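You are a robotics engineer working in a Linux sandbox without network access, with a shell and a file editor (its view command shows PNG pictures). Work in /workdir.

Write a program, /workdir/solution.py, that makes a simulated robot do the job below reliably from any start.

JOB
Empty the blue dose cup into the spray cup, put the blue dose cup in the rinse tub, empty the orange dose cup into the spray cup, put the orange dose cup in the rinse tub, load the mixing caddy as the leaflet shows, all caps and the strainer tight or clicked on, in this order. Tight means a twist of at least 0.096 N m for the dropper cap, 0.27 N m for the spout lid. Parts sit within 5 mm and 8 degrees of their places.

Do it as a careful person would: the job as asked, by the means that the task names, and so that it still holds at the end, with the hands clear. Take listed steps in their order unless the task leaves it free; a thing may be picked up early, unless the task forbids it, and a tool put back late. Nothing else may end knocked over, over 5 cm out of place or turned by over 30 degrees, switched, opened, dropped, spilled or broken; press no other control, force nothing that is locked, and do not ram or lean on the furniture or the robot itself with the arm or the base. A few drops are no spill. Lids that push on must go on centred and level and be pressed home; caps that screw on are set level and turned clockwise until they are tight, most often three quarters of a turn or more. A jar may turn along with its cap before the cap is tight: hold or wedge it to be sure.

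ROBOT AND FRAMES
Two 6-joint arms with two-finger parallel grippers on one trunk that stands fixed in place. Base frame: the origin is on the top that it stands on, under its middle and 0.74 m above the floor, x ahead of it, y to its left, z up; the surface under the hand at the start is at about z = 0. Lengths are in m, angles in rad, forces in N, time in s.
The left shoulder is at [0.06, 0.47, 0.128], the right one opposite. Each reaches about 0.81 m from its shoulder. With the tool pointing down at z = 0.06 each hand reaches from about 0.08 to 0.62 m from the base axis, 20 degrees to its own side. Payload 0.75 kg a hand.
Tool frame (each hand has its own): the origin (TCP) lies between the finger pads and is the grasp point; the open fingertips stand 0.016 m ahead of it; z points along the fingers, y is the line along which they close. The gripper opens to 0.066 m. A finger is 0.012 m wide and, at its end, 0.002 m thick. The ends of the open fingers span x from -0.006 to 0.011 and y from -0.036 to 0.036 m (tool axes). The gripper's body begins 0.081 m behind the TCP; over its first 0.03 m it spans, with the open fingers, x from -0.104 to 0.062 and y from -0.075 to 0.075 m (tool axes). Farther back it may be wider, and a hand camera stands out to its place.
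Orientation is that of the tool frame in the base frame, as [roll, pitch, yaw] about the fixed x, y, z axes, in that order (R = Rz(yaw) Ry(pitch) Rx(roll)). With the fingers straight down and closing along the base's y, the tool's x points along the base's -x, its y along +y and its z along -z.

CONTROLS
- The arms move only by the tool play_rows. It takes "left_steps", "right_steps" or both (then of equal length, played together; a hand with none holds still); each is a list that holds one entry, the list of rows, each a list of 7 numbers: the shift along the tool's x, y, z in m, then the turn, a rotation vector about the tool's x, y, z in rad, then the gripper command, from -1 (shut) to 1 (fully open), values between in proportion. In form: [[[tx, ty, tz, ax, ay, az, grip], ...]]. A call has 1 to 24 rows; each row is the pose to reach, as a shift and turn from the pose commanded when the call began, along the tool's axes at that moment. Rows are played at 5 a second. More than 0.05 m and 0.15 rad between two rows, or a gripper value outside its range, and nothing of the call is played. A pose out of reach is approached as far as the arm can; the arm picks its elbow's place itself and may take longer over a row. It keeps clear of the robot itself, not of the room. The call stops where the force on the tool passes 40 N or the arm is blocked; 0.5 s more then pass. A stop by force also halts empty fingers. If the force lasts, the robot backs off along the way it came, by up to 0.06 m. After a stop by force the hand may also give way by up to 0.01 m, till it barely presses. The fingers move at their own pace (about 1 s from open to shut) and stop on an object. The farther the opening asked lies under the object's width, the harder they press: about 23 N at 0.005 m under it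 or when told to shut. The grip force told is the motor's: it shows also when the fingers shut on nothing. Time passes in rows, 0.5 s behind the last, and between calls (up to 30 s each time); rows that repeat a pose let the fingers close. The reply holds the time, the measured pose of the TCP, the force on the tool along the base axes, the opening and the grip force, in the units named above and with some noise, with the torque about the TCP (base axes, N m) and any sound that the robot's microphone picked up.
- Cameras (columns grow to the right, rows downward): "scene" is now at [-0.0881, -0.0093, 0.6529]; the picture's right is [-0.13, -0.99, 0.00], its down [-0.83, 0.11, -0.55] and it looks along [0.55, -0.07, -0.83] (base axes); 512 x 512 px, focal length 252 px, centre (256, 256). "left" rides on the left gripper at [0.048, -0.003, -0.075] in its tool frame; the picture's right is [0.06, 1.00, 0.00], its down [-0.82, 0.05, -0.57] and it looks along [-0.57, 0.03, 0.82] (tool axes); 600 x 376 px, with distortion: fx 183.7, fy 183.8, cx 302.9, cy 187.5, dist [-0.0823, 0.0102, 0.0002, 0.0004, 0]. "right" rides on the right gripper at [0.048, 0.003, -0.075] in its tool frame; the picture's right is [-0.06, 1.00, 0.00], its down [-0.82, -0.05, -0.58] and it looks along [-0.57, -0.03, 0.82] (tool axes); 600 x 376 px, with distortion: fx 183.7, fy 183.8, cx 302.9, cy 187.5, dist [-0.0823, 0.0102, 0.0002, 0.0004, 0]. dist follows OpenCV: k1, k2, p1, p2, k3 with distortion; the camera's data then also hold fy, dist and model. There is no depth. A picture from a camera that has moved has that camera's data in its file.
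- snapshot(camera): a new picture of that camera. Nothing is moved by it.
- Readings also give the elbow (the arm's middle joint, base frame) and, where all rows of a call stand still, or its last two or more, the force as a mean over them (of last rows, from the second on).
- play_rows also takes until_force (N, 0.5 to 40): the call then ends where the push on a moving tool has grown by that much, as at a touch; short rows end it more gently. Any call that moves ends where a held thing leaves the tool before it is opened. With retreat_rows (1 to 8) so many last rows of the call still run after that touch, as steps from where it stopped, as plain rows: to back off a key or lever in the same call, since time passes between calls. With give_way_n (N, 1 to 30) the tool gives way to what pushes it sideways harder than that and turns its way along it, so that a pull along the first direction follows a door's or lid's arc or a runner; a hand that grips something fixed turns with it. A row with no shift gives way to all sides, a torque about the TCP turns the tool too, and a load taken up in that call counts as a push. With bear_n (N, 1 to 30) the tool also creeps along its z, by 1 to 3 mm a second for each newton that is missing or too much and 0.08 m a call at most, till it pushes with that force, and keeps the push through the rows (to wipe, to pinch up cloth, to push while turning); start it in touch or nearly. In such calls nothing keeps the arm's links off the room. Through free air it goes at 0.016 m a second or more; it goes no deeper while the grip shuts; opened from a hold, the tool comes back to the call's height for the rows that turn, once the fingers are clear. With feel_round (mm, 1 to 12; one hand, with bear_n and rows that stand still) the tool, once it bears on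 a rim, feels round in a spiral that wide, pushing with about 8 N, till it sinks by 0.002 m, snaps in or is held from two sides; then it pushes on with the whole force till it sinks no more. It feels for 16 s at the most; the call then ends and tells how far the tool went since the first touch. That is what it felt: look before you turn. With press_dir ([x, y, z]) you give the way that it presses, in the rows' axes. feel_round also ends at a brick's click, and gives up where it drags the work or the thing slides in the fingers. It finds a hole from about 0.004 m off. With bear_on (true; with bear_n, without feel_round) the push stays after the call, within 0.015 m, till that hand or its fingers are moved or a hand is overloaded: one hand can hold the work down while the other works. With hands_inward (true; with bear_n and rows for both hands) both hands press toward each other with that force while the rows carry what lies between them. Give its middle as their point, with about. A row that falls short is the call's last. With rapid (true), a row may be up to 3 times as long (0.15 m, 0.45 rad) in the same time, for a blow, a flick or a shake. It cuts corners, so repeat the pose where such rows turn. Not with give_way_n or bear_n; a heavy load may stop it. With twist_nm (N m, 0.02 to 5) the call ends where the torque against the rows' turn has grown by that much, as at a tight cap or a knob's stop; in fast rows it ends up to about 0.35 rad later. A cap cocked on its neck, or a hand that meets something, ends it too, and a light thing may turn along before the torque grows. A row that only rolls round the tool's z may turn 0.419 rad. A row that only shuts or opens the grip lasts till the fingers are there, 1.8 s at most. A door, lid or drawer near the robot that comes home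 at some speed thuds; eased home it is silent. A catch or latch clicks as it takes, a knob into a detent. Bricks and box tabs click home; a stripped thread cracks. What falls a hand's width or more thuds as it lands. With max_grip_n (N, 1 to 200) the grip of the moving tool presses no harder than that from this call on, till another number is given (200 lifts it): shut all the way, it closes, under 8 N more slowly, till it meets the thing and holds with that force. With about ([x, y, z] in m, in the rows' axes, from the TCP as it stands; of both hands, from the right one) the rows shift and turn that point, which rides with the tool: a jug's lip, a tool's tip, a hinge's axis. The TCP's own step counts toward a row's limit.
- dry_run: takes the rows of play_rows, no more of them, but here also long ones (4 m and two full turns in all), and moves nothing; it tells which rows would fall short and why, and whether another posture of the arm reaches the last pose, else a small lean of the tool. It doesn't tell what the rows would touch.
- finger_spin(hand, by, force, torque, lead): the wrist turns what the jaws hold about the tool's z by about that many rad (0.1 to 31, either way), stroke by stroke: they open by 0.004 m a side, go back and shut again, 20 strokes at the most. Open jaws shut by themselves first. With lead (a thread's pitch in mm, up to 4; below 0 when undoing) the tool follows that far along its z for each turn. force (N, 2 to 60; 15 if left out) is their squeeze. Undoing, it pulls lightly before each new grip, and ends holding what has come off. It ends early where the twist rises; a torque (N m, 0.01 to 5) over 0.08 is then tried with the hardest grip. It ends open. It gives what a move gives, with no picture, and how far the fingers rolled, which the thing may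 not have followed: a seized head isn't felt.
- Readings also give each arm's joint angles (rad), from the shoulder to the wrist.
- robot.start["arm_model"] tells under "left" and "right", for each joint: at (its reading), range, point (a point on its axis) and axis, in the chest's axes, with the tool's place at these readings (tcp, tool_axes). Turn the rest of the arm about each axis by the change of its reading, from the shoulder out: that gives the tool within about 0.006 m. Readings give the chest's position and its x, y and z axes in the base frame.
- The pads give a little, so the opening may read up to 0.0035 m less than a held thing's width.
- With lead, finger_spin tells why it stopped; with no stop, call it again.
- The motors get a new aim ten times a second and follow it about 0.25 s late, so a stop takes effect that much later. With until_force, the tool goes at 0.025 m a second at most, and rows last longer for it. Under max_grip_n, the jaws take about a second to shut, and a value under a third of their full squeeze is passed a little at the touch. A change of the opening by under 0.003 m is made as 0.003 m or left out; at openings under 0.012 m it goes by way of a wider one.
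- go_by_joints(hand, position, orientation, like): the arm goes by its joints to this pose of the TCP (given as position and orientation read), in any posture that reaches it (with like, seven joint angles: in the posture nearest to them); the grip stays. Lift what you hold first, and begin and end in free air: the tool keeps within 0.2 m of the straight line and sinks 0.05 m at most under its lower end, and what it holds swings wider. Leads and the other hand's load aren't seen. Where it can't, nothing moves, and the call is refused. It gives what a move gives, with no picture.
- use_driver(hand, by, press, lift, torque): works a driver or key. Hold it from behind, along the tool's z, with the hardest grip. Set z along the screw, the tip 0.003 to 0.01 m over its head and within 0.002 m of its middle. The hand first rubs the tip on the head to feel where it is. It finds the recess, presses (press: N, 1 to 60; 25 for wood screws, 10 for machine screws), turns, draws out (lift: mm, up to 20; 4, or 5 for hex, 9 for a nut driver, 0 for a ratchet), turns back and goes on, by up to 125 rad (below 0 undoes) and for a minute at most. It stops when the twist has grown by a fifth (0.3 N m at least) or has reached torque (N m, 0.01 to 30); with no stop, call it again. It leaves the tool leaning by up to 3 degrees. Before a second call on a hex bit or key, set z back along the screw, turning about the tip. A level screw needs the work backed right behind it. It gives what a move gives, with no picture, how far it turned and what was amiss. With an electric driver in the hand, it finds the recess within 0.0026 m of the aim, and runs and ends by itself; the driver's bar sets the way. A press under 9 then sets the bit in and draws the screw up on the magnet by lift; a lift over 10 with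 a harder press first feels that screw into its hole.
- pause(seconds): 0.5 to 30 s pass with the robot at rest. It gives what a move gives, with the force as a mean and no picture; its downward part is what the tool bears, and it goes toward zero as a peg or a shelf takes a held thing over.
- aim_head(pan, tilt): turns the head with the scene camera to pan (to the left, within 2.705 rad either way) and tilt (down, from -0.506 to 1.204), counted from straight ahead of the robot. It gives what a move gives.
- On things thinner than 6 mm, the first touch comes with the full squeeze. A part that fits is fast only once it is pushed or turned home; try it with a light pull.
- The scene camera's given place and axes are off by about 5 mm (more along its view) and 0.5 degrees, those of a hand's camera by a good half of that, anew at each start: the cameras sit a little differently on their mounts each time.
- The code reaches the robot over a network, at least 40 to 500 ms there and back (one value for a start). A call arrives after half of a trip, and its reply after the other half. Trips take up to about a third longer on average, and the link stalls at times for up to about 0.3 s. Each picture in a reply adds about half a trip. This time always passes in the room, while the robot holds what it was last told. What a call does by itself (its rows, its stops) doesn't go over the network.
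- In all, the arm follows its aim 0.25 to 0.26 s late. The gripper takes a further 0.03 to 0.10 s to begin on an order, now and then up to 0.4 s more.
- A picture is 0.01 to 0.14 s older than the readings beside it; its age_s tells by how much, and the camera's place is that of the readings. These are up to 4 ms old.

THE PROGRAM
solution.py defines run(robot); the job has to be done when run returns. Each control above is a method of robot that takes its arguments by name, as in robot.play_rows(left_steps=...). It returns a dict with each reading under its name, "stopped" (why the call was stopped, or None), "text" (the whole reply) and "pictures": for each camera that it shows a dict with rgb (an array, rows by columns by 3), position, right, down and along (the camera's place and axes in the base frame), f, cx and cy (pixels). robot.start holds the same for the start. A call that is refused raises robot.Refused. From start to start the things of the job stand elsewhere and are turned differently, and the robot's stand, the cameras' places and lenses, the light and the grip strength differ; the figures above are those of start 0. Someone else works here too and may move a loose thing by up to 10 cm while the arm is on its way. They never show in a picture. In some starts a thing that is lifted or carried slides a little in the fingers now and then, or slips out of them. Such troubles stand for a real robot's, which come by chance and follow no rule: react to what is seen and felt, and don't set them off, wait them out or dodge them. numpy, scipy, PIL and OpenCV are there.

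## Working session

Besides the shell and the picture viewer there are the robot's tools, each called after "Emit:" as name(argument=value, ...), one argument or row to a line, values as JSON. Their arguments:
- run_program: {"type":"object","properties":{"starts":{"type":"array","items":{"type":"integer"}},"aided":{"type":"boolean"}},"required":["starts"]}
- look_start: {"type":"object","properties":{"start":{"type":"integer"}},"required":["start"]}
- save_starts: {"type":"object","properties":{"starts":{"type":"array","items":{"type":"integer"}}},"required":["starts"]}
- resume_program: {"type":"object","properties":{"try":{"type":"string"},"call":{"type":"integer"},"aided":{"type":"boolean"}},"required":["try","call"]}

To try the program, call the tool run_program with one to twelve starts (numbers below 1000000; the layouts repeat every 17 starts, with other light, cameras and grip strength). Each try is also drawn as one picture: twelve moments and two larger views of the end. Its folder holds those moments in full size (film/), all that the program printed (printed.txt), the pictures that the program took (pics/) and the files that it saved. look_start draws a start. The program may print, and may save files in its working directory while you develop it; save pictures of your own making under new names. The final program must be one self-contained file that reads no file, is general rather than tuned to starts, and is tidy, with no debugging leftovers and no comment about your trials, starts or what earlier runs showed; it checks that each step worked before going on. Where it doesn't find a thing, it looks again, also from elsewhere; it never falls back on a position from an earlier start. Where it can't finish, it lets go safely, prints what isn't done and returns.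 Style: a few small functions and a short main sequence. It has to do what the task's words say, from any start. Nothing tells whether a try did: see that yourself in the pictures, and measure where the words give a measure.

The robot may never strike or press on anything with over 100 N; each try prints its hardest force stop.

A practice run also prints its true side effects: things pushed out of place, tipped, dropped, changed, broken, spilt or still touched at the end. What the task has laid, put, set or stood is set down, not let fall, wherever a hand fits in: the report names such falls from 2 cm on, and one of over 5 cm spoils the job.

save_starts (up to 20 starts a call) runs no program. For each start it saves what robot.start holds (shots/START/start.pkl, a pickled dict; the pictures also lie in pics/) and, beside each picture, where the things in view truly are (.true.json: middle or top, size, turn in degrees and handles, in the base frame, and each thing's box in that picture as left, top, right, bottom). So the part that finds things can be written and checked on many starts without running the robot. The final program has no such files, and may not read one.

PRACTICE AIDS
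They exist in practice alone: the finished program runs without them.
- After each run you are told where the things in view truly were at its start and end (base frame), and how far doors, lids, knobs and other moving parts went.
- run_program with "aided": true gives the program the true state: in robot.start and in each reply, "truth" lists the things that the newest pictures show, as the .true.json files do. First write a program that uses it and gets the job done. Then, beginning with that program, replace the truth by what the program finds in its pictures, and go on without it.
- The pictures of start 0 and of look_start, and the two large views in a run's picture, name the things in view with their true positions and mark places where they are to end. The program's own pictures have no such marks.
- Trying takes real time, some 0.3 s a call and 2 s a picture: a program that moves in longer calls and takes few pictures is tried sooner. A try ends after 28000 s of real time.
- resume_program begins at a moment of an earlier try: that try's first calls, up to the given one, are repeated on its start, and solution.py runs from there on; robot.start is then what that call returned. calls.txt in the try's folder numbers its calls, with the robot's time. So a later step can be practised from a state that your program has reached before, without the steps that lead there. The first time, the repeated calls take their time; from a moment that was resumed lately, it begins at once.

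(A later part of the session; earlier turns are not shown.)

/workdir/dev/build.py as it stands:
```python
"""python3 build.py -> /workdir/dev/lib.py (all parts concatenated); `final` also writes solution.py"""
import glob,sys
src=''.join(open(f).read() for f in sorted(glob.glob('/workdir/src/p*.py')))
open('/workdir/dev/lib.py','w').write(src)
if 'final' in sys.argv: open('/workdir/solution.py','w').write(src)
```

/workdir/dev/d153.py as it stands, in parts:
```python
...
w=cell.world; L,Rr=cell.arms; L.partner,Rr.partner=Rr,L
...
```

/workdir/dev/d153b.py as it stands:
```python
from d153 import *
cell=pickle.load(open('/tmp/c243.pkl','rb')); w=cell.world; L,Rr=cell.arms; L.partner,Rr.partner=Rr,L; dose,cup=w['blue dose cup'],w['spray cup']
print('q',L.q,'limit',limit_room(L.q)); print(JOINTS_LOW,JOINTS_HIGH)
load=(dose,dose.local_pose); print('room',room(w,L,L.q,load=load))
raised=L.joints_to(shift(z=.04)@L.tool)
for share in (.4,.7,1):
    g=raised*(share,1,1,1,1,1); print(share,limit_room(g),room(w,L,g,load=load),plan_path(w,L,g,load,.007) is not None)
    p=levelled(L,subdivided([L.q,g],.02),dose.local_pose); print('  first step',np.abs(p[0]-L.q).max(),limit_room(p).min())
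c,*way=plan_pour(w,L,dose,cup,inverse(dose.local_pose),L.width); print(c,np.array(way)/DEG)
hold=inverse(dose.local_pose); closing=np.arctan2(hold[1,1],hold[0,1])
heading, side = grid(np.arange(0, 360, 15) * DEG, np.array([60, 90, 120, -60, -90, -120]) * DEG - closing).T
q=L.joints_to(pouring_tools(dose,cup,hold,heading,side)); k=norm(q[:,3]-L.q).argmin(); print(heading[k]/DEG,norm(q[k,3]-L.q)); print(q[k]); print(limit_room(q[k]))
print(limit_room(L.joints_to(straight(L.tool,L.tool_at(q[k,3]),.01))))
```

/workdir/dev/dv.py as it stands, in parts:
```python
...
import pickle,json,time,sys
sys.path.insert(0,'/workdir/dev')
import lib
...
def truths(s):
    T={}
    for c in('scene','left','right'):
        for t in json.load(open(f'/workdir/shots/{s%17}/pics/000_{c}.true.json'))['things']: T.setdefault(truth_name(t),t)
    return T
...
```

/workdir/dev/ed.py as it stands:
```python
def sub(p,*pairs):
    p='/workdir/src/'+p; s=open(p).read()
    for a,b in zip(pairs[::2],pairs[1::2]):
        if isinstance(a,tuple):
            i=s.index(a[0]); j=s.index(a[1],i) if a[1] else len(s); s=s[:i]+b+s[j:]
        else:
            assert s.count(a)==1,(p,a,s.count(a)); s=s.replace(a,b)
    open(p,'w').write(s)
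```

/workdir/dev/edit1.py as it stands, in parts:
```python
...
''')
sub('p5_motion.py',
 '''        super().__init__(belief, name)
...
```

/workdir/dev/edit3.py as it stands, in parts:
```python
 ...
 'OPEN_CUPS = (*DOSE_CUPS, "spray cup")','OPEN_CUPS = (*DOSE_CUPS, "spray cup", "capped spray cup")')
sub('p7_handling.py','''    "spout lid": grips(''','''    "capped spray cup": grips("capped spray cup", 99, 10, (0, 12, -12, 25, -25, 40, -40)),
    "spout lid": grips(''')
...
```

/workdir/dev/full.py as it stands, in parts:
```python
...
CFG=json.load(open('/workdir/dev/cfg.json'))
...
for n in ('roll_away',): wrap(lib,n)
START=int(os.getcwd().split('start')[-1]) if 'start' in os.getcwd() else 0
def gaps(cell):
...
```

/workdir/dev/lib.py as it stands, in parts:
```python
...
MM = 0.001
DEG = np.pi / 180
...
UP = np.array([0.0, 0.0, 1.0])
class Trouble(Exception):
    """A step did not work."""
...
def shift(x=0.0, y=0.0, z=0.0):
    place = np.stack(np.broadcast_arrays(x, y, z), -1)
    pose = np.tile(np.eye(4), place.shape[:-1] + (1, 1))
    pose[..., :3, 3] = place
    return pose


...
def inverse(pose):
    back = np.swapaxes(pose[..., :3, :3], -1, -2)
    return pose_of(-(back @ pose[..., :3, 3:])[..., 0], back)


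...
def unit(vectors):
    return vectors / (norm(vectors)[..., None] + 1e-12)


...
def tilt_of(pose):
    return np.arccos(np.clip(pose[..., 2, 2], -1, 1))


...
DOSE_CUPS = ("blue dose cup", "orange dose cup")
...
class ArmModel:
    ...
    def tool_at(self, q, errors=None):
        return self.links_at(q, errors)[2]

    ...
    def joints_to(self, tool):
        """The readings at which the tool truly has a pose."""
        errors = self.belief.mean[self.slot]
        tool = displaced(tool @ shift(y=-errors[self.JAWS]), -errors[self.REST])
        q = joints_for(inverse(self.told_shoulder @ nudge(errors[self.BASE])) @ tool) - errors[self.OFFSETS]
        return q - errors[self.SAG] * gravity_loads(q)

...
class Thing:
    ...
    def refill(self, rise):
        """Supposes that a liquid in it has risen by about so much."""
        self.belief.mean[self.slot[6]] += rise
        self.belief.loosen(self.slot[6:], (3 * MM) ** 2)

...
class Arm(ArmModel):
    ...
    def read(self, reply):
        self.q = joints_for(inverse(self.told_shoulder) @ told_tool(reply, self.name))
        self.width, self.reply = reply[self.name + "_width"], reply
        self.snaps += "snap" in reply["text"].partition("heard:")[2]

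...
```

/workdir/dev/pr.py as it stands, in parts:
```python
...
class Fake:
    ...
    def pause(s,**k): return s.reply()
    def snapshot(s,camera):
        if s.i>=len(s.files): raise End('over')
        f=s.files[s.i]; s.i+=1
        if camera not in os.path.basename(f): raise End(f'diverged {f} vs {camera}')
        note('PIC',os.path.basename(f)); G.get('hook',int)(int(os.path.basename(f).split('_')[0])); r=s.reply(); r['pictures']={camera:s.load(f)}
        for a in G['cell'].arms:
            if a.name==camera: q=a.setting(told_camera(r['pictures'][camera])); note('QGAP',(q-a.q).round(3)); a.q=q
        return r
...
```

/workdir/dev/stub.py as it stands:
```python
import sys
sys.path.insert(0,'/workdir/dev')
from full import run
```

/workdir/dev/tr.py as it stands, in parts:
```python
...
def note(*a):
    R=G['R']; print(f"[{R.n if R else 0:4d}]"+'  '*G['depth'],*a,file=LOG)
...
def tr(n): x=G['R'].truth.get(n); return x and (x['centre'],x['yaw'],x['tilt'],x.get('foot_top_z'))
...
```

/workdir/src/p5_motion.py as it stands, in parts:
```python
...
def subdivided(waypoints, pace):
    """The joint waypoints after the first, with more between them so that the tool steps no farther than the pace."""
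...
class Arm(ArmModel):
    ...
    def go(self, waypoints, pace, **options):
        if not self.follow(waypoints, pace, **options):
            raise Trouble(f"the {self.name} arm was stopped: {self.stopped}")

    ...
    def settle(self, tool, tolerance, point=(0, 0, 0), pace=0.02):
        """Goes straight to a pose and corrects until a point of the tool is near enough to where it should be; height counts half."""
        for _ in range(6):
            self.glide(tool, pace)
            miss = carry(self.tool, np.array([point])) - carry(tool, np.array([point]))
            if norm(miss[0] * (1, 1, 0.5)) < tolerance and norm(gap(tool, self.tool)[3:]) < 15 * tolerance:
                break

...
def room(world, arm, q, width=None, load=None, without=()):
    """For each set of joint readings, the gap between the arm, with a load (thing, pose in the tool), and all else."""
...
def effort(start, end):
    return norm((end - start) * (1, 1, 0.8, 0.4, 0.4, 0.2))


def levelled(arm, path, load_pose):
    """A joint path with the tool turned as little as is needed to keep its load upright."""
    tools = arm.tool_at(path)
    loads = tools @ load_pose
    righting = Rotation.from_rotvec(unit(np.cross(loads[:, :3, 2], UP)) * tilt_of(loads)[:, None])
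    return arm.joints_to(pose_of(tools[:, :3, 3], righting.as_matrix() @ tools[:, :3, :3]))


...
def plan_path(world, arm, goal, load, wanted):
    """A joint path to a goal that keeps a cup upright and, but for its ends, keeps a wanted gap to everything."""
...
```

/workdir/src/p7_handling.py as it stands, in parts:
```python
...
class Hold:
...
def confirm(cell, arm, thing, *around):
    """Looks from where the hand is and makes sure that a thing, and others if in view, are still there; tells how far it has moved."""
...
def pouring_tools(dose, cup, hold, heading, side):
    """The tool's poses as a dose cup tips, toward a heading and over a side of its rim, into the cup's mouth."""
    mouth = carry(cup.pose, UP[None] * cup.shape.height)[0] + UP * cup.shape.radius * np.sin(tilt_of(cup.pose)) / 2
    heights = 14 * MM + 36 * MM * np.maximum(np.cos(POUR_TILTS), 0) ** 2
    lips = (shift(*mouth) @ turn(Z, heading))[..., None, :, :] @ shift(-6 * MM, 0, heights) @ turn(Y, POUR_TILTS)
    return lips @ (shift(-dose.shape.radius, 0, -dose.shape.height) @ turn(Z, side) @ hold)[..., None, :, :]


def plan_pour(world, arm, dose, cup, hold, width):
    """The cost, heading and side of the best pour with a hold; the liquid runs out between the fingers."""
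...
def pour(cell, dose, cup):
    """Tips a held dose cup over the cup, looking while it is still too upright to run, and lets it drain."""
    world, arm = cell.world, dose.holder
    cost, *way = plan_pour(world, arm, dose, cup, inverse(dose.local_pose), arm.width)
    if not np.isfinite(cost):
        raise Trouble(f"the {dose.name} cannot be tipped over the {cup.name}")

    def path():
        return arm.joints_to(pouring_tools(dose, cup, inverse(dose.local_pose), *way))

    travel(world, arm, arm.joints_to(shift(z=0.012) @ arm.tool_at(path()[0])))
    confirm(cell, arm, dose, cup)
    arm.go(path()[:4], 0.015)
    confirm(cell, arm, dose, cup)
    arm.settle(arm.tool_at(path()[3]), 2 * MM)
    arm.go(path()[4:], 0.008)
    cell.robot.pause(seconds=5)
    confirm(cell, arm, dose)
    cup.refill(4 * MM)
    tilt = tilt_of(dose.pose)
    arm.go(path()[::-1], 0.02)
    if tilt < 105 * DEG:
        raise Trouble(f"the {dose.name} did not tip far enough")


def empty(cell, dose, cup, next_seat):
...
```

```bash
cd /workdir; cat > solution.py <<'E'
def run(robot):
    print(robot.start["text"])
    r = robot.snapshot(camera="left")
    for t in r.get("truth", []):
        if "cup" in t["name"] or "leaflet" in t["name"]:
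            print(t)
    r = robot.snapshot(camera="scene")
    for t in r.get("truth", []):
        if "leaflet" in t["name"]:
            print(t)
E
grep -h -A12 '"spray cup"' shots/0/pics/000_scene.true.json | tr -d ' \n' | cut -c1-400
```

```text
{"time_s":0.0,"things":[{"name":"bluedosecup","centre":[0.354,0.075,0.03],"size":[0.035,0.035,0.044],"yaw":-21.0,"tilt":0,"foot_top_z":[0.008,0.052],"box":[202,243,214,260]},{"name":"spraycup","centre":[0.48,0.043,0.045],"size":[0.052,0.052,0.082],"yaw":119.0,"tilt":11,"foot_top_z":[-0.001,0.091],"box":[209,201,226,231]},{"name":"rinsetubinside","top":[0.322,0.349,0.004],"size":[0.08,0.15],"yaw":-
```

Emit:
resume_program(
  try="055_start153",
  call=204,
  aided=true,
)

```text
start 153: the program ran to its end; ended at 535 s after 2 calls; force stops 0; side effects: mx dose gloss is still touched; picture: runs/057_start153/film.png
truly, at the start (base frame, m): blue dose cup middle [0.354, 0.075, 0.03], turned -21.0 degrees; spray cup middle [0.48, 0.043, 0.045], turned 119.0 degrees; rinse tub inside top [0.322, 0.349, 0.004], turned -71.0 degrees; orange dose cup middle [0.566, 0.284, 0.022], turned -128.0 degrees; mixing caddy middle [0.336, -0.1, 0.016], turned -90.0 degrees; reducer dropper middle [0.458, -0.338, 0.082], turned 135.0 degrees; gloss dropper middle [0.333, -0.378, 0.067], turned -90.0 degrees; paint dropper middle [0.266, -0.489, 0.049], turned -98.0 degrees; dropper cap middle [0.509, -0.433, 0.01], turned 20.0 degrees; dropper cap middle [0.245, -0.295, 0.018], turned 90.0 degrees; dropper cap middle [0.475, -0.137, 0.01], turned -108.0 degrees; spout lid middle [0.194, 0.203, 0.022], turned -176.0 degrees; paint strainer middle [0.234, -0.04, 0.007], turned -22.0 degrees; dust cap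 middle [0.565, 0.18, 0.014], turned -24.0 degrees; cup board middle [0.336, 0.15, 0.004], turned -90.0 degrees; rinse tub middle [0.322, 0.349, 0.011], turned -71.0 degrees
truly, at the end (base frame, m): blue dose cup middle [0.505, 0.06, 0.114], turned -2.0 degrees; spray cup middle [0.482, 0.045, 0.045], turned 119.0 degrees; rinse tub inside top [0.322, 0.349, 0.004], turned -71.0 degrees; orange dose cup middle [0.566, 0.284, 0.022], turned -128.0 degrees; mixing caddy middle [0.336, -0.1, 0.016], turned -90.0 degrees; reducer dropper middle [0.458, -0.338, 0.082], turned 135.0 degrees; gloss dropper middle [0.333, -0.378, 0.067], turned -90.0 degrees; paint dropper middle [0.266, -0.489, 0.049], turned -98.0 degrees; dropper cap middle [0.509, -0.433, 0.01], turned 20.0 degrees; dropper cap middle [0.245, -0.295, 0.018], turned 90.0 degrees; dropper cap middle [0.475, -0.137, 0.01], turned -108.0 degrees; spout lid middle [0.194, 0.203, 0.022], turned -176.0 degrees; paint strainer middle [0.234, -0.04, 0.007], turned -22.0 degrees; dust cap middle [0.565, 0.18, 0.014], turned -24.0 degrees; mixing leaflet middle [0.626, -0.1, 0.133], turned -90.0 degrees; cup board middle [0.336, 0.15, 0.004], turned -90.0 degrees
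clock: 534.8
left_position: [0.501, 0.0589, 0.1228]
left_orientation: [-2.831, -0.124, -1.963]
left_contact_force: [3.5, -2.1, -1.3]
left_ft_torque: [-0.02, 0.04, -0.01]
left_width: 0.0311
left_finger_force: 5.9
left_joint angles: [0.749, 0.693, 0.0, 0.908, 0.005, 1.206, 1.944]
left_elbow: [0.234, 0.308, 0.3209]
right_position: [0.2717, -0.47, 0.3341]
right_orientation: [-3.14, 0.045, -3.14]
right_contact_force: [1.0, -0.5, 0.7]
right_ft_torque: [0.02, -0.02, 0.03]
right_width: 0.066
right_finger_force: 0.0
right_joint angles: [0.002, -0.45, 0.0, 1.648, -0.002, 1.899, 0.0]
right_elbow: [-0.0169, -0.4702, 0.4241]
left joints allow a turn about the tool's z of: [4.887, -1.047]
chest position: [-0.0, -0.0002, 0.1282]
chest axes: [[1.0, 0.0, 0.0], [0.0, 1.0, 0.0], [0.0, 0.0, 1.0]]
head pan, tilt: [-0.138, 0.993]
{'name': 'blue dose cup', 'centre': [0.505, 0.06, 0.114], 'size': [0.035, 0.035, 0.044], 'yaw': -2.0, 'tilt': 44, 'foot_top_z': [0.081, 0.147]}
{'name': 'spray cup', 'centre': [0.482, 0.045, 0.045], 'size': [0.052, 0.052, 0.082], 'yaw': 119.0, 'tilt': 11, 'foot_top_z': [-0.002, 0.092]}
{'name': 'orange dose cup', 'centre': [0.566, 0.284, 0.022], 'size': [0.035, 0.035, 0.044], 'yaw': -128.0, 'tilt': 0, 'foot_top_z': [0.0, 0.044]}
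{'name': 'mixing leaflet', 'centre': [0.626, -0.1, 0.133], 'size': [0.42, 0.193, 0.265], 'yaw': -90.0, 'tilt': 0, 'foot_top_z': [0.0, 0.265]}
{'name': 'cup board', 'centre': [0.336, 0.15, 0.004], 'size': [0.18, 0.25, 0.008], 'yaw': -90.0, 'tilt': 0, 'foot_top_z': [0.0, 0.008]}
{'name': 'mixing leaflet', 'centre': [0.626, -0.1, 0.133], 'size': [0.42, 0.193, 0.265], 'yaw': -90.0, 'tilt': 0, 'foot_top_z': [0.0, 0.265]}
```

```bash
cd /workdir; cp bak/solution_051.py solution.py; cd dev; python3 -c "
from dv import *
print(truths(0)['spray cup'])"
```

```text
{'name': 'spray cup', 'centre': [0.48, 0.043, 0.045], 'size': [0.052, 0.052, 0.082], 'yaw': 119.0, 'tilt': 11, 'foot_top_z': [-0.001, 0.091], 'box': [209, 201, 226, 231]}
```

```bash
cd /workdir/dev; python3 - <<'E'
from ed import sub
sub('p5_motion.py','''    """A joint path with the tool turned as little as is needed to keep its load upright."""
    tools = arm.tool_at(path)
    loads = tools @ load_pose
    righting = Rotation.from_rotvec(unit(np.cross(loads[:, :3, 2], UP)) * tilt_of(loads)[:, None])
''','''    """A joint path with the tool turned as little as is needed to keep its load upright, or to right it step by step."""
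    tools = arm.tool_at(path)
    loads = tools @ load_pose
    allowed = np.clip(tilt_of(arm.tool @ load_pose) - 0.1 * (1 + np.arange(len(path))), 0, tilt_of(loads))
    righting = Rotation.from_rotvec(unit(np.cross(loads[:, :3, 2], UP)) * (tilt_of(loads) - allowed)[:, None])
''')
sub('p7_handling.py','14 * MM + 36 * MM *','14 * MM + 46 * MM *',
'''    """Tips a held dose cup over the cup, looking while it is still too upright to run, and lets it drain."""''',
'''    """Tips a held dose cup over the cup, looking while it is still too upright to run, lets it drain and tips it back."""''',
'''    arm.go(path()[:4], 0.015)
    confirm(cell, arm, dose, cup)
    arm.settle(arm.tool_at(path()[3]), 2 * MM)
    arm.go(path()[4:], 0.008)
    cell.robot.pause(seconds=5)
    confirm(cell, arm, dose)
    cup.refill(4 * MM)
    tilt = tilt_of(dose.pose)
    arm.go(path()[::-1], 0.02)
    if tilt < 105 * DEG:
        raise Trouble(f"the {dose.name} did not tip far enough")
''','''    try:
        arm.go(path()[:4], 0.015)
        confirm(cell, arm, dose, cup)
        arm.settle(arm.tool_at(path()[3]), 2 * MM)
        arm.go(path()[4:], 0.008)
        cell.robot.pause(seconds=5)
        confirm(cell, arm, dose)
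        cup.refill(4 * MM)
        if tilt_of(dose.pose) < 105 * DEG:
            raise Trouble(f"the {dose.name} did not tip far enough")
    finally:
        arm.go(path()[effort(arm.q, path()).argmin()::-1], 0.02)
''')
E
python3 build.py; python3 d153b.py | head -12; python3 - <<'E'
import sys; sys.path.insert(0,'/workdir/dev')
from dv import *
cell=pickle.load(open('/tmp/c243.pkl','rb')); w=cell.world; L,Rr=cell.arms; L.partner,Rr.partner=Rr,L; dose,cup=w['blue dose cup'],w['spray cup']
hold=inverse(dose.local_pose); c,*way=plan_pour(w,L,dose,cup,hold,L.width); print(c,way)
q=L.joints_to(pouring_tools(dose,cup,hold,*way)); fine=subdivided(list(q),.004)
print('room',(room(w,L,q,L.width,(dose,dose.local_pose))*1000).round(1),'fine min',room(w,L,fine,L.width,(dose,dose.local_pose)).min())
for k in (3,6,10):
    L.q=q[k]; raised=L.joints_to(shift(z=.04)@L.tool)
    for share in (.4,.7,1):
        p=plan_path(w,L,raised*(share,1,1,1,1,1),(dose,dose.local_pose),.02)
        print(k,share,None if p is None else (tilt_of(L.tool_at(p)@dose.local_pose)/DEG).round()[::3])
E
```

```text
q [-0.7505  0.6904  0.9128 -0.0037  1.2048 -1.9465] limit 0.36284833595871224
[-2.6  -1.7   0.55 -2.9   0.2  -2.95] [2.6  1.17 3.   2.9  2.14 2.95]
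room 0.0022992249578237534
0.4 0.21608231116259125 0.02428636545927965 False
  first step 0.1124580697623221 0.22142146247814765
0.7 0.21608231116259125 0.031145517226694844 True
  first step 0.1121460651866436 0.22209695514039485
1 0.21608231116259125 0.035 True
  first step 0.11104210345987463 0.21194166355915334
1.7114591335942335 [ 225.     -195.2038]
225.0 0.07302607814249741
[[-0.5218  0.7928  0.8239 -0.7332  1.3646 -1.737 ]
1.7114591335942335 [np.float64(3.9269908169872414), np.float64(-3.4069491694810097)]
room [12.  18.5 17.4 17.3 19.1 16.3 12.8 13.3 14.8 13.  10.6] fine min 0.010596898384392262
3 0.4 None
3 0.7 [32. 15.  0.  0.]
3 1 [32.]
6 0.4 None
6 0.7 [69. 52. 35. 18.  1.  0.]
6 1 [69.]
10 0.4 None
10 0.7 [119. 102.  85.  68.  51.  33.]
10 1 [119.]
```

```bash
cd /workdir/dev; python3 - <<'E'
s=open('full.py').read()
s=s.replace("START=int(","""_confirm=lib.confirm; INJ={}
def confirm(cell,arm,thing,*around):
    r=_confirm(cell,arm,thing,*around)
    if thing.name in DOSE_CUPS and thing.holder:
        t=tilt_of(thing.pose)/DEG
        if t>25: note('TIPPED',thing.name,round(t),'room %.1f'%(1000*room(cell.world,arm,arm.q,load=(thing,thing.local_pose))),tr(thing.name),tr('spray cup'))
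        if CFG.get('inject') and thing.name not in INJ and t>(25 if (thing.name[0]=='b')==bool(START%2) else 100):
            INJ[thing.name]=1; note('TROUBLE injected'); e=Trouble('injected'); e.told=1; raise e
    return r
lib.confirm=confirm
START=int(""",1)
open('full.py','w').write(s)
E
echo '{"until": 4, "inject": 1}' > cfg.json; python3 lint.py; cp stub.py ../solution.py
```

```text
unused arg facing eye
long correct 28
```

Emit:
run_program(
  starts=[153,156,152,157,148,145,151,155],
  aided=true,
)

```text
start 153: the program ran to its end; ended at 607 s after 217 calls; force stops 0; side effects: none; picture: runs/058_start153/film.png
truly, at the start (base frame, m): blue dose cup middle [0.354, 0.075, 0.03], turned -21.0 degrees; spray cup middle [0.48, 0.043, 0.045], turned 119.0 degrees; rinse tub inside top [0.322, 0.349, 0.004], turned -71.0 degrees; orange dose cup middle [0.566, 0.284, 0.022], turned -128.0 degrees; mixing caddy middle [0.336, -0.1, 0.016], turned -90.0 degrees; reducer dropper middle [0.458, -0.338, 0.082], turned 135.0 degrees; gloss dropper middle [0.333, -0.378, 0.067], turned -90.0 degrees; paint dropper middle [0.266, -0.489, 0.049], turned -98.0 degrees; dropper cap middle [0.509, -0.433, 0.01], turned 20.0 degrees; dropper cap middle [0.245, -0.295, 0.018], turned 90.0 degrees; dropper cap middle [0.475, -0.137, 0.01], turned -108.0 degrees; spout lid middle [0.194, 0.203, 0.022], turned -176.0 degrees; paint strainer middle [0.234, -0.04, 0.007], turned -22.0 degrees; dust cap middle [0.565, 0.18, 0.014], turned -24.0 degrees; cup board middle [0.336, 0.15, 0.004], turned -90.0 degrees; rinse tub middle [0.322, 0.349, 0.011], turned -71.0 degrees
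truly, at the end (base frame, m): blue dose cup middle [0.358, 0.362, 0.026], turned -91.0 degrees; spray cup middle [0.48, 0.043, 0.045], turned 119.0 degrees; rinse tub inside top [0.322, 0.349, 0.004], turned -71.0 degrees; orange dose cup middle [0.291, 0.336, 0.026], turned -50.0 degrees; mixing caddy middle [0.336, -0.1, 0.016], turned -90.0 degrees; reducer dropper middle [0.458, -0.338, 0.082], turned 135.0 degrees; gloss dropper middle [0.333, -0.378, 0.067], turned -90.0 degrees; paint dropper middle [0.266, -0.489, 0.049], turned -98.0 degrees; dropper cap middle [0.509, -0.433, 0.01], turned 20.0 degrees; dropper cap middle [0.245, -0.295, 0.018], turned 90.0 degrees; dropper cap middle [0.475, -0.137, 0.01], turned -108.0 degrees; spout lid middle [0.194, 0.203, 0.022], turned -176.0 degrees; paint strainer middle [0.234, -0.04, 0.007], turned -22.0 degrees; dust cap middle [0.565, 0.18, 0.014], turned -24.0 degrees; rinse tub middle [0.322, 0.349, 0.011], turned -71.0 degrees; bottle board middle [0.336, -0.34, 0.004], turned -90.0 degrees
DONE 4
real 682 cpu 95 calls 217

start 156: the program ran to its end; ended at 556 s after 201 calls; force stops 0; side effects: none; picture: runs/058_start156/film.png
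truly, at the start (base frame, m): blue dose cup middle [0.155, -0.057, 0.022], turned -28.0 degrees; spray cup middle [0.407, 0.3, 0.047], turned -110.0 degrees; rinse tub inside top [0.235, 0.391, 0.004], turned -108.0 degrees; orange dose cup middle [0.375, 0.162, 0.03], turned -159.0 degrees; mixing caddy middle [0.293, -0.058, 0.016], turned -89.0 degrees; reducer dropper middle [0.436, -0.394, 0.074], turned 93.0 degrees; gloss dropper middle [0.287, -0.329, 0.067], turned -88.0 degrees; paint dropper middle [0.258, -0.417, 0.049], turned 97.0 degrees; dropper cap middle [0.367, -0.232, 0.018], turned -48.0 degrees; dropper cap middle [0.197, -0.248, 0.018], turned 92.0 degrees; dropper cap middle [0.412, -0.097, 0.01], turned -30.0 degrees; spout lid middle [0.035, 0.177, 0.017], turned -90.0 degrees; paint strainer middle [0.32, 0.25, 0.015], turned 109.0 degrees; dust cap middle [0.108, 0.166, 0.014], turned -96.0 degrees; polishing cloth middle [0.288, -0.574, 0.017], its own corners [[0.296, -0.583, 0.001], [0.341, -0.489, 0.001], [0.314, -0.502, 0.034], [0.214, -0.706, 0.001]], 26% lying open; cup board middle [0.297, 0.203, 0.004], turned -94.0 degrees
truly, at the end (base frame, m): blue dose cup middle [0.271, 0.376, 0.026], turned -115.0 degrees; spray cup middle [0.407, 0.3, 0.047], turned -110.0 degrees; rinse tub inside top [0.235, 0.391, 0.004], turned -107.0 degrees; orange dose cup middle [0.201, 0.402, 0.026], turned 173.0 degrees; mixing caddy middle [0.293, -0.058, 0.016], turned -89.0 degrees; reducer dropper middle [0.436, -0.394, 0.074], turned 93.0 degrees; gloss dropper middle [0.287, -0.329, 0.067], turned -88.0 degrees; paint dropper middle [0.258, -0.417, 0.049], turned 97.0 degrees; dropper cap middle [0.367, -0.232, 0.018], turned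 -48.0 degrees; dropper cap middle [0.197, -0.248, 0.018], turned 92.0 degrees; dropper cap middle [0.412, -0.097, 0.01], turned -30.0 degrees; spout lid middle [0.035, 0.177, 0.017], turned -90.0 degrees; paint strainer middle [0.32, 0.25, 0.015], turned 109.0 degrees; dust cap middle [0.108, 0.166, 0.014], turned -96.0 degrees; rinse tub middle [0.235, 0.391, 0.011], turned -107.0 degrees; polishing cloth middle [0.288, -0.574, 0.017], its own corners [[0.296, -0.583, 0.001], [0.341, -0.489, 0.001], [0.314, -0.502, 0.034], [0.214, -0.706, 0.001]], 26% lying open
DONE 4
real 632 cpu 86 calls 201

start 152: the program ran to its end; ended at 650 s after 225 calls; force stops 0; side effects: none; picture: runs/058_start152/film.png
truly, at the start (base frame, m): blue dose cup middle [0.632, 0.171, 0.022], turned -171.0 degrees; spray cup middle [0.484, 0.129, 0.045], turned -36.0 degrees; rinse tub inside top [0.282, 0.328, 0.004], turned -91.0 degrees; orange dose cup middle [0.117, 0.117, 0.022], turned 15.0 degrees; mixing caddy middle [0.326, -0.108, 0.016], turned -89.0 degrees; reducer dropper middle [0.508, -0.395, 0.074], turned -121.0 degrees; gloss dropper middle [0.333, -0.378, 0.067], turned -90.0 degrees; paint dropper middle [0.267, -0.474, 0.049], turned -34.0 degrees; dropper cap middle [0.378, -0.287, 0.018], turned -142.0 degrees; dropper cap middle [0.245, -0.295, 0.018], turned 90.0 degrees; dropper cap middle [0.443, 0.017, 0.01], turned -125.0 degrees; spout lid middle [0.28, 0.132, 0.025], turned -100.0 degrees; paint strainer middle [0.315, 0.256, 0.007], turned 30.0 degrees; dust cap middle [0.372, 0.167, 0.022], turned 62.0 degrees; cup board middle [0.336, 0.15, 0.004], turned -90.0 degrees; polishing cloth middle [0.338, -0.624, 0.017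], its own corners [[0.346, -0.633, 0.001], [0.391, -0.539, 0.001], [0.364, -0.552, 0.034], [0.264, -0.756, 0.001]], 26% lying open
truly, at the end (base frame, m): blue dose cup middle [0.318, 0.328, 0.026], turned 51.0 degrees; spray cup middle [0.484, 0.129, 0.045], turned -36.0 degrees; rinse tub inside top [0.282, 0.328, 0.004], turned -91.0 degrees; orange dose cup middle [0.247, 0.329, 0.026], turned 48.0 degrees; mixing caddy middle [0.326, -0.108, 0.016], turned -89.0 degrees; reducer dropper middle [0.508, -0.395, 0.074], turned -121.0 degrees; gloss dropper middle [0.333, -0.378, 0.067], turned -90.0 degrees; paint dropper middle [0.267, -0.474, 0.049], turned -34.0 degrees; dropper cap middle [0.378, -0.287, 0.018], turned -142.0 degrees; dropper cap middle [0.245, -0.295, 0.018], turned 90.0 degrees; dropper cap middle [0.443, 0.017, 0.01], turned -125.0 degrees; spout lid middle [0.28, 0.132, 0.025], turned -100.0 degrees; paint strainer middle [0.315, 0.256, 0.007], turned 30.0 degrees; dust cap middle [0.372, 0.167, 0.022], turned 61.0 degrees; rinse tub middle [0.282, 0.328, 0.011], turned -91.0 degrees; polishing cloth middle [0.338, -0.624, 0.017], its own corners [[0.346, -0.633, 0.001], [0.391, -0.539, 0.001], [0.364, -0.552, 0.034], [0.264, -0.756, 0.001]], 26% lying open
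DONE 4
real 732 cpu 103 calls 225

start 157: the program ran to its end; ended at 658 s after 239 calls; force stops 0; side effects: none; picture: runs/058_start157/film.png
truly, at the start (base frame, m): blue dose cup middle [0.256, 0.176, 0.03], turned 156.0 degrees; spray cup middle [0.458, -0.158, 0.041], turned -89.0 degrees; rinse tub inside top [0.291, 0.335, 0.004], turned -77.0 degrees; orange dose cup middle [0.41, 0.139, 0.03], turned 28.0 degrees; mixing caddy middle [0.316, -0.1, 0.016], turned -97.0 degrees; reducer dropper middle [0.457, -0.383, 0.082], turned -105.0 degrees; gloss dropper middle [0.333, -0.378, 0.067], turned -90.0 degrees; paint dropper middle [0.291, -0.454, 0.049], turned 178.0 degrees; dropper cap middle [0.424, -0.477, 0.01], turned -52.0 degrees; dropper cap middle [0.245, -0.295, 0.018], turned 90.0 degrees; dropper cap middle [0.482, -0.302, 0.013], turned -95.0 degrees; spout lid middle [0.098, 0.136, 0.017], turned 114.0 degrees; paint strainer middle [0.416, 0.07, 0.016], turned -22.0 degrees; dust cap middle [0.493, 0.211, 0.014], turned -99.0 degrees; rinse tub middle [0.291, 0.335, 0.011], turned -77.0 degrees; bottle board middle [0.336, -0.34, 0.004], turned -90.0 degrees
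truly, at the end (base frame, m): blue dose cup middle [0.326, 0.343, 0.026], turned -146.0 degrees; spray cup middle [0.185, 0.021, 0.041], turned -59.0 degrees; rinse tub inside top [0.291, 0.335, 0.004], turned -77.0 degrees; orange dose cup middle [0.258, 0.326, 0.026], turned -74.0 degrees; mixing caddy middle [0.316, -0.1, 0.016], turned -97.0 degrees; reducer dropper middle [0.457, -0.383, 0.082], turned -105.0 degrees; gloss dropper middle [0.333, -0.378, 0.067], turned -90.0 degrees; paint dropper middle [0.291, -0.454, 0.049], turned 178.0 degrees; dropper cap middle [0.424, -0.477, 0.01], turned -52.0 degrees; dropper cap middle [0.245, -0.295, 0.018], turned 90.0 degrees; dropper cap middle [0.482, -0.302, 0.013], turned -95.0 degrees; spout lid middle [0.098, 0.136, 0.017], turned 114.0 degrees; paint strainer middle [0.417, 0.073, 0.015], turned 45.0 degrees; dust cap middle [0.493, 0.211, 0.014], turned -99.0 degrees; rinse tub middle [0.291, 0.335, 0.011], turned -77.0 degrees; polishing cloth middle [0.338, -0.624, 0.017], its own corners [[0.347, -0.633, 0.001], [0.392, -0.538, 0.001], [0.364, -0.552, 0.034], [0.264, -0.756, 0.001]], 26% lying open
DONE 4
real 709 cpu 119 calls 239

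start 148: the program ran to its end; ended at 678 s after 234 calls; force stops 0; side effects: none; picture: runs/058_start148/film.png
truly, at the start (base frame, m): blue dose cup middle [0.561, 0.27, 0.022], turned 44.0 degrees; spray cup middle [0.26, 0.204, 0.049], turned 8.0 degrees; rinse tub inside top [0.297, 0.338, 0.004], turned -109.0 degrees; orange dose cup middle [0.316, 0.089, 0.03], turned -114.0 degrees; mixing caddy middle [0.349, -0.106, 0.016], turned -88.0 degrees; reducer dropper middle [0.56, -0.352, 0.026], turned 77.0 degrees; gloss dropper middle [0.333, -0.378, 0.067], turned -90.0 degrees; paint dropper middle [0.368, -0.468, 0.049], turned -111.0 degrees; dropper cap middle [0.465, -0.439, 0.01], turned -179.0 degrees; dropper cap middle [0.245, -0.295, 0.018], turned 90.0 degrees; dropper cap middle [0.472, 0.02, 0.01], turned -132.0 degrees; spout lid middle [0.451, 0.179, 0.025], turned 41.0 degrees; paint strainer middle [0.229, 0.039, 0.007], turned 140.0 degrees; dust cap middle [0.474, -0.066, 0.014], turned -34.0 degrees; cup board middle [0.336, 0.15, 0.004], turned -90.0 degrees; rinse tub middle [0.297, 0.338, 0.011], turned -109.0 degrees
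truly, at the end (base frame, m): blue dose cup middle [0.324, 0.334, 0.026], turned -95.0 degrees; spray cup middle [0.26, 0.204, 0.049], turned 8.0 degrees; rinse tub inside top [0.299, 0.336, 0.004], turned -109.0 degrees; orange dose cup middle [0.267, 0.347, 0.026], turned 0.0 degrees; mixing caddy middle [0.349, -0.106, 0.016], turned -88.0 degrees; reducer dropper middle [0.56, -0.352, 0.026], turned 77.0 degrees; gloss dropper middle [0.333, -0.378, 0.067], turned -90.0 degrees; paint dropper middle [0.368, -0.468, 0.049], turned -111.0 degrees; dropper cap middle [0.465, -0.439, 0.01], turned -179.0 degrees; dropper cap middle [0.245, -0.295, 0.018], turned 90.0 degrees; dropper cap middle [0.472, 0.02, 0.01], turned -132.0 degrees; spout lid middle [0.451, 0.179, 0.025], turned 41.0 degrees; paint strainer middle [0.229, 0.039, 0.007], turned 140.0 degrees; dust cap middle [0.474, -0.066, 0.014], turned -34.0 degrees; rinse tub middle [0.299, 0.336, 0.011], turned -109.0 degrees; bottle board middle [0.336, -0.34, 0.004], turned -90.0 degrees
DONE 4
real 706 cpu 103 calls 234

start 145: the program ran to its end; ended at 613 s after 222 calls; force stops 0; side effects: none; picture: runs/058_start145/film.png
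truly, at the start (base frame, m): blue dose cup middle [0.59, 0.233, 0.022], turned -22.0 degrees; spray cup middle [0.306, 0.196, 0.049], turned -55.0 degrees; rinse tub inside top [0.332, 0.443, 0.004], turned -85.0 degrees; orange dose cup middle [0.333, 0.334, 0.03], turned -120.0 degrees; mixing caddy middle [0.326, -0.002, 0.016], turned -88.0 degrees; reducer dropper middle [0.13, -0.168, 0.074], turned -170.0 degrees; gloss dropper middle [0.333, -0.278, 0.067], turned -90.0 degrees; paint dropper middle [0.235, -0.345, 0.049], turned 10.0 degrees; dropper cap middle [0.206, 0.093, 0.01], turned -84.0 degrees; dropper cap middle [0.245, -0.195, 0.018], turned 90.0 degrees; dropper cap middle [0.441, -0.151, 0.014], turned -153.0 degrees; spout lid middle [0.405, 0.206, 0.025], turned -70.0 degrees; paint strainer middle [0.215, 0.252, 0.015], turned 1.0 degrees; dust cap middle [0.449, 0.033, 0.014], turned -54.0 degrees; polishing cloth middle [0.338, -0.524, 0.017], its own corners [[0.346, -0.533, 0.001], [0.391, -0.439, 0.001], [0.364, -0.452, 0.034], [0.264, -0.656, 0.001]], 26% lying open; cup board middle [0.329, 0.246, 0.004], turned -89.0 degrees
truly, at the end (base frame, m): blue dose cup middle [0.365, 0.446, 0.026], turned -127.0 degrees; spray cup middle [0.306, 0.196, 0.049], turned -55.0 degrees; rinse tub inside top [0.332, 0.443, 0.004], turned -85.0 degrees; orange dose cup middle [0.298, 0.44, 0.026], turned -94.0 degrees; mixing caddy middle [0.326, -0.002, 0.016], turned -88.0 degrees; reducer dropper middle [0.13, -0.168, 0.074], turned -170.0 degrees; gloss dropper middle [0.333, -0.278, 0.067], turned -90.0 degrees; paint dropper middle [0.235, -0.345, 0.049], turned 10.0 degrees; dropper cap middle [0.206, 0.093, 0.01], turned -84.0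 degrees; dropper cap middle [0.245, -0.195, 0.018], turned 90.0 degrees; dropper cap middle [0.441, -0.151, 0.014], turned -153.0 degrees; spout lid middle [0.405, 0.206, 0.025], turned -70.0 degrees; paint strainer middle [0.215, 0.252, 0.015], turned 1.0 degrees; dust cap middle [0.449, 0.033, 0.014], turned -54.0 degrees; polishing cloth middle [0.338, -0.524, 0.017], its own corners [[0.346, -0.533, 0.001], [0.391, -0.439, 0.001], [0.364, -0.452, 0.034], [0.264, -0.656, 0.001]], 26% lying open; rinse tub middle [0.332, 0.443, 0.011], turned -85.0 degrees
DONE 4
real 641 cpu 90 calls 222

start 151: the program ran to its end; ended at 724 s after 218 calls; force stops 0; side effects: none; picture: runs/058_start151/film.png
truly, at the start (base frame, m): blue dose cup middle [0.561, 0.317, 0.022], turned -101.0 degrees; spray cup middle [0.426, 0.199, 0.049], turned -121.0 degrees; rinse tub inside top [0.286, 0.446, 0.004], turned -104.0 degrees; orange dose cup middle [0.263, 0.282, 0.03], turned 106.0 degrees; mixing caddy middle [0.336, 0.0, 0.016], turned -90.0 degrees; reducer dropper middle [0.511, -0.364, 0.074], turned 49.0 degrees; gloss dropper middle [0.333, -0.278, 0.067], turned -90.0 degrees; paint dropper middle [0.357, -0.397, 0.049], turned 13.0 degrees; dropper cap middle [0.068, -0.228, 0.01], turned 38.0 degrees; dropper cap middle [0.245, -0.195, 0.018], turned 90.0 degrees; dropper cap middle [0.202, -0.088, 0.01], turned -158.0 degrees; spout lid middle [0.19, 0.03, 0.017], turned -171.0 degrees; paint strainer middle [0.326, 0.199, 0.015], turned 73.0 degrees; dust cap middle [0.39, 0.339, 0.022], turned 21.0 degrees; polishing cloth middle [0.338, -0.524, 0.017], its own corners [[0.346, -0.533, 0.001], [0.391, -0.439, 0.001], [0.364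, -0.452, 0.034], [0.264, -0.656, 0.001]], 26% lying open; cup board middle [0.318, 0.258, 0.004], turned -84.0 degrees
truly, at the end (base frame, m): blue dose cup middle [0.319, 0.439, 0.026], turned 156.0 degrees; spray cup middle [0.426, 0.199, 0.049], turned -121.0 degrees; rinse tub inside top [0.286, 0.446, 0.004], turned -104.0 degrees; orange dose cup middle [0.253, 0.454, 0.026], turned 153.0 degrees; mixing caddy middle [0.336, 0.0, 0.016], turned -90.0 degrees; reducer dropper middle [0.511, -0.364, 0.074], turned 49.0 degrees; gloss dropper middle [0.333, -0.278, 0.067], turned -90.0 degrees; paint dropper middle [0.357, -0.397, 0.049], turned 13.0 degrees; dropper cap middle [0.068, -0.228, 0.01], turned 38.0 degrees; dropper cap middle [0.245, -0.195, 0.018], turned 90.0 degrees; dropper cap middle [0.202, -0.088, 0.01], turned -158.0 degrees; spout lid middle [0.19, 0.03, 0.017], turned -171.0 degrees; paint strainer middle [0.326, 0.199, 0.015], turned 73.0 degrees; dust cap middle [0.39, 0.339, 0.022], turned 21.0 degrees; rinse tub middle [0.286, 0.446, 0.011], turned -104.0 degrees; polishing cloth middle [0.338, -0.524, 0.017], its own corners [[0.346, -0.533, 0.001], [0.391, -0.439, 0.001], [0.364, -0.452, 0.034], [0.264, -0.656, 0.001]], 26% lying open
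DONE 4
real 761 cpu 107 calls 218

start 155: the program ran to its end; ended at 701 s after 229 calls; force stops 0; side effects: none; picture: runs/058_start155/film.png
truly, at the start (base frame, m): blue dose cup middle [0.054, 0.195, 0.022], turned -156.0 degrees; spray cup middle [0.468, 0.14, 0.041], turned 172.0 degrees; rinse tub inside top [0.276, 0.488, 0.004], turned -99.0 degrees; orange dose cup middle [0.222, 0.389, 0.03], turned -73.0 degrees; mixing caddy middle [0.329, 0.049, 0.016], turned -89.0 degrees; reducer dropper middle [0.53, -0.218, 0.074], turned 100.0 degrees; gloss dropper middle [0.346, -0.229, 0.067], turned -95.0 degrees; paint dropper middle [0.149, -0.335, 0.049], turned 109.0 degrees; dropper cap middle [0.562, -0.292, 0.01], turned 20.0 degrees; dropper cap middle [0.266, -0.138, 0.018], turned 85.0 degrees; dropper cap middle [0.454, -0.036, 0.01], turned 149.0 degrees; spout lid middle [0.145, -0.001, 0.017], turned 0.0 degrees; paint strainer middle [0.489, 0.303, 0.007], turned 63.0 degrees; dust cap middle [0.362, 0.37, 0.022], turned -151.0 degrees; polishing cloth middle [0.338, -0.474, 0.017], its own corners [[0.346, -0.483, 0.001], [0.391, -0.389, 0.001], [0.364, -0.402, 0.034], [0.264, -0.606, 0.001]], 26% lying open; cup board middle [0.336, 0.3, 0.004], turned -90.0 degrees
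truly, at the end (base frame, m): blue dose cup middle [0.311, 0.483, 0.026], turned -102.0 degrees; spray cup middle [0.468, 0.14, 0.041], turned 172.0 degrees; rinse tub inside top [0.276, 0.488, 0.004], turned -99.0 degrees; orange dose cup middle [0.243, 0.494, 0.026], turned -45.0 degrees; mixing caddy middle [0.329, 0.049, 0.016], turned -89.0 degrees; reducer dropper middle [0.53, -0.218, 0.074], turned 100.0 degrees; gloss dropper middle [0.346, -0.229, 0.067], turned -95.0 degrees; paint dropper middle [0.149, -0.335, 0.049], turned 109.0 degrees; dropper cap middle [0.562, -0.292, 0.01], turned 20.0 degrees; dropper cap middle [0.266, -0.138, 0.018], turned 85.0 degrees; dropper cap middle [0.454, -0.036, 0.01], turned 149.0 degrees; spout lid middle [0.145, -0.001, 0.017], turned 0.0 degrees; paint strainer middle [0.489, 0.303, 0.007], turned 63.0 degrees; dust cap middle [0.362, 0.37, 0.022], turned -151.0 degrees; polishing cloth middle [0.338, -0.474, 0.017], its own corners [[0.346, -0.483, 0.001], [0.391, -0.389, 0.001], [0.364, -0.402, 0.034], [0.264, -0.606, 0.001]], 26% lying open; rinse tub middle [0.276, 0.488, 0.011], turned -99.0 degrees
DONE 4
real 718 cpu 100 calls 229
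```

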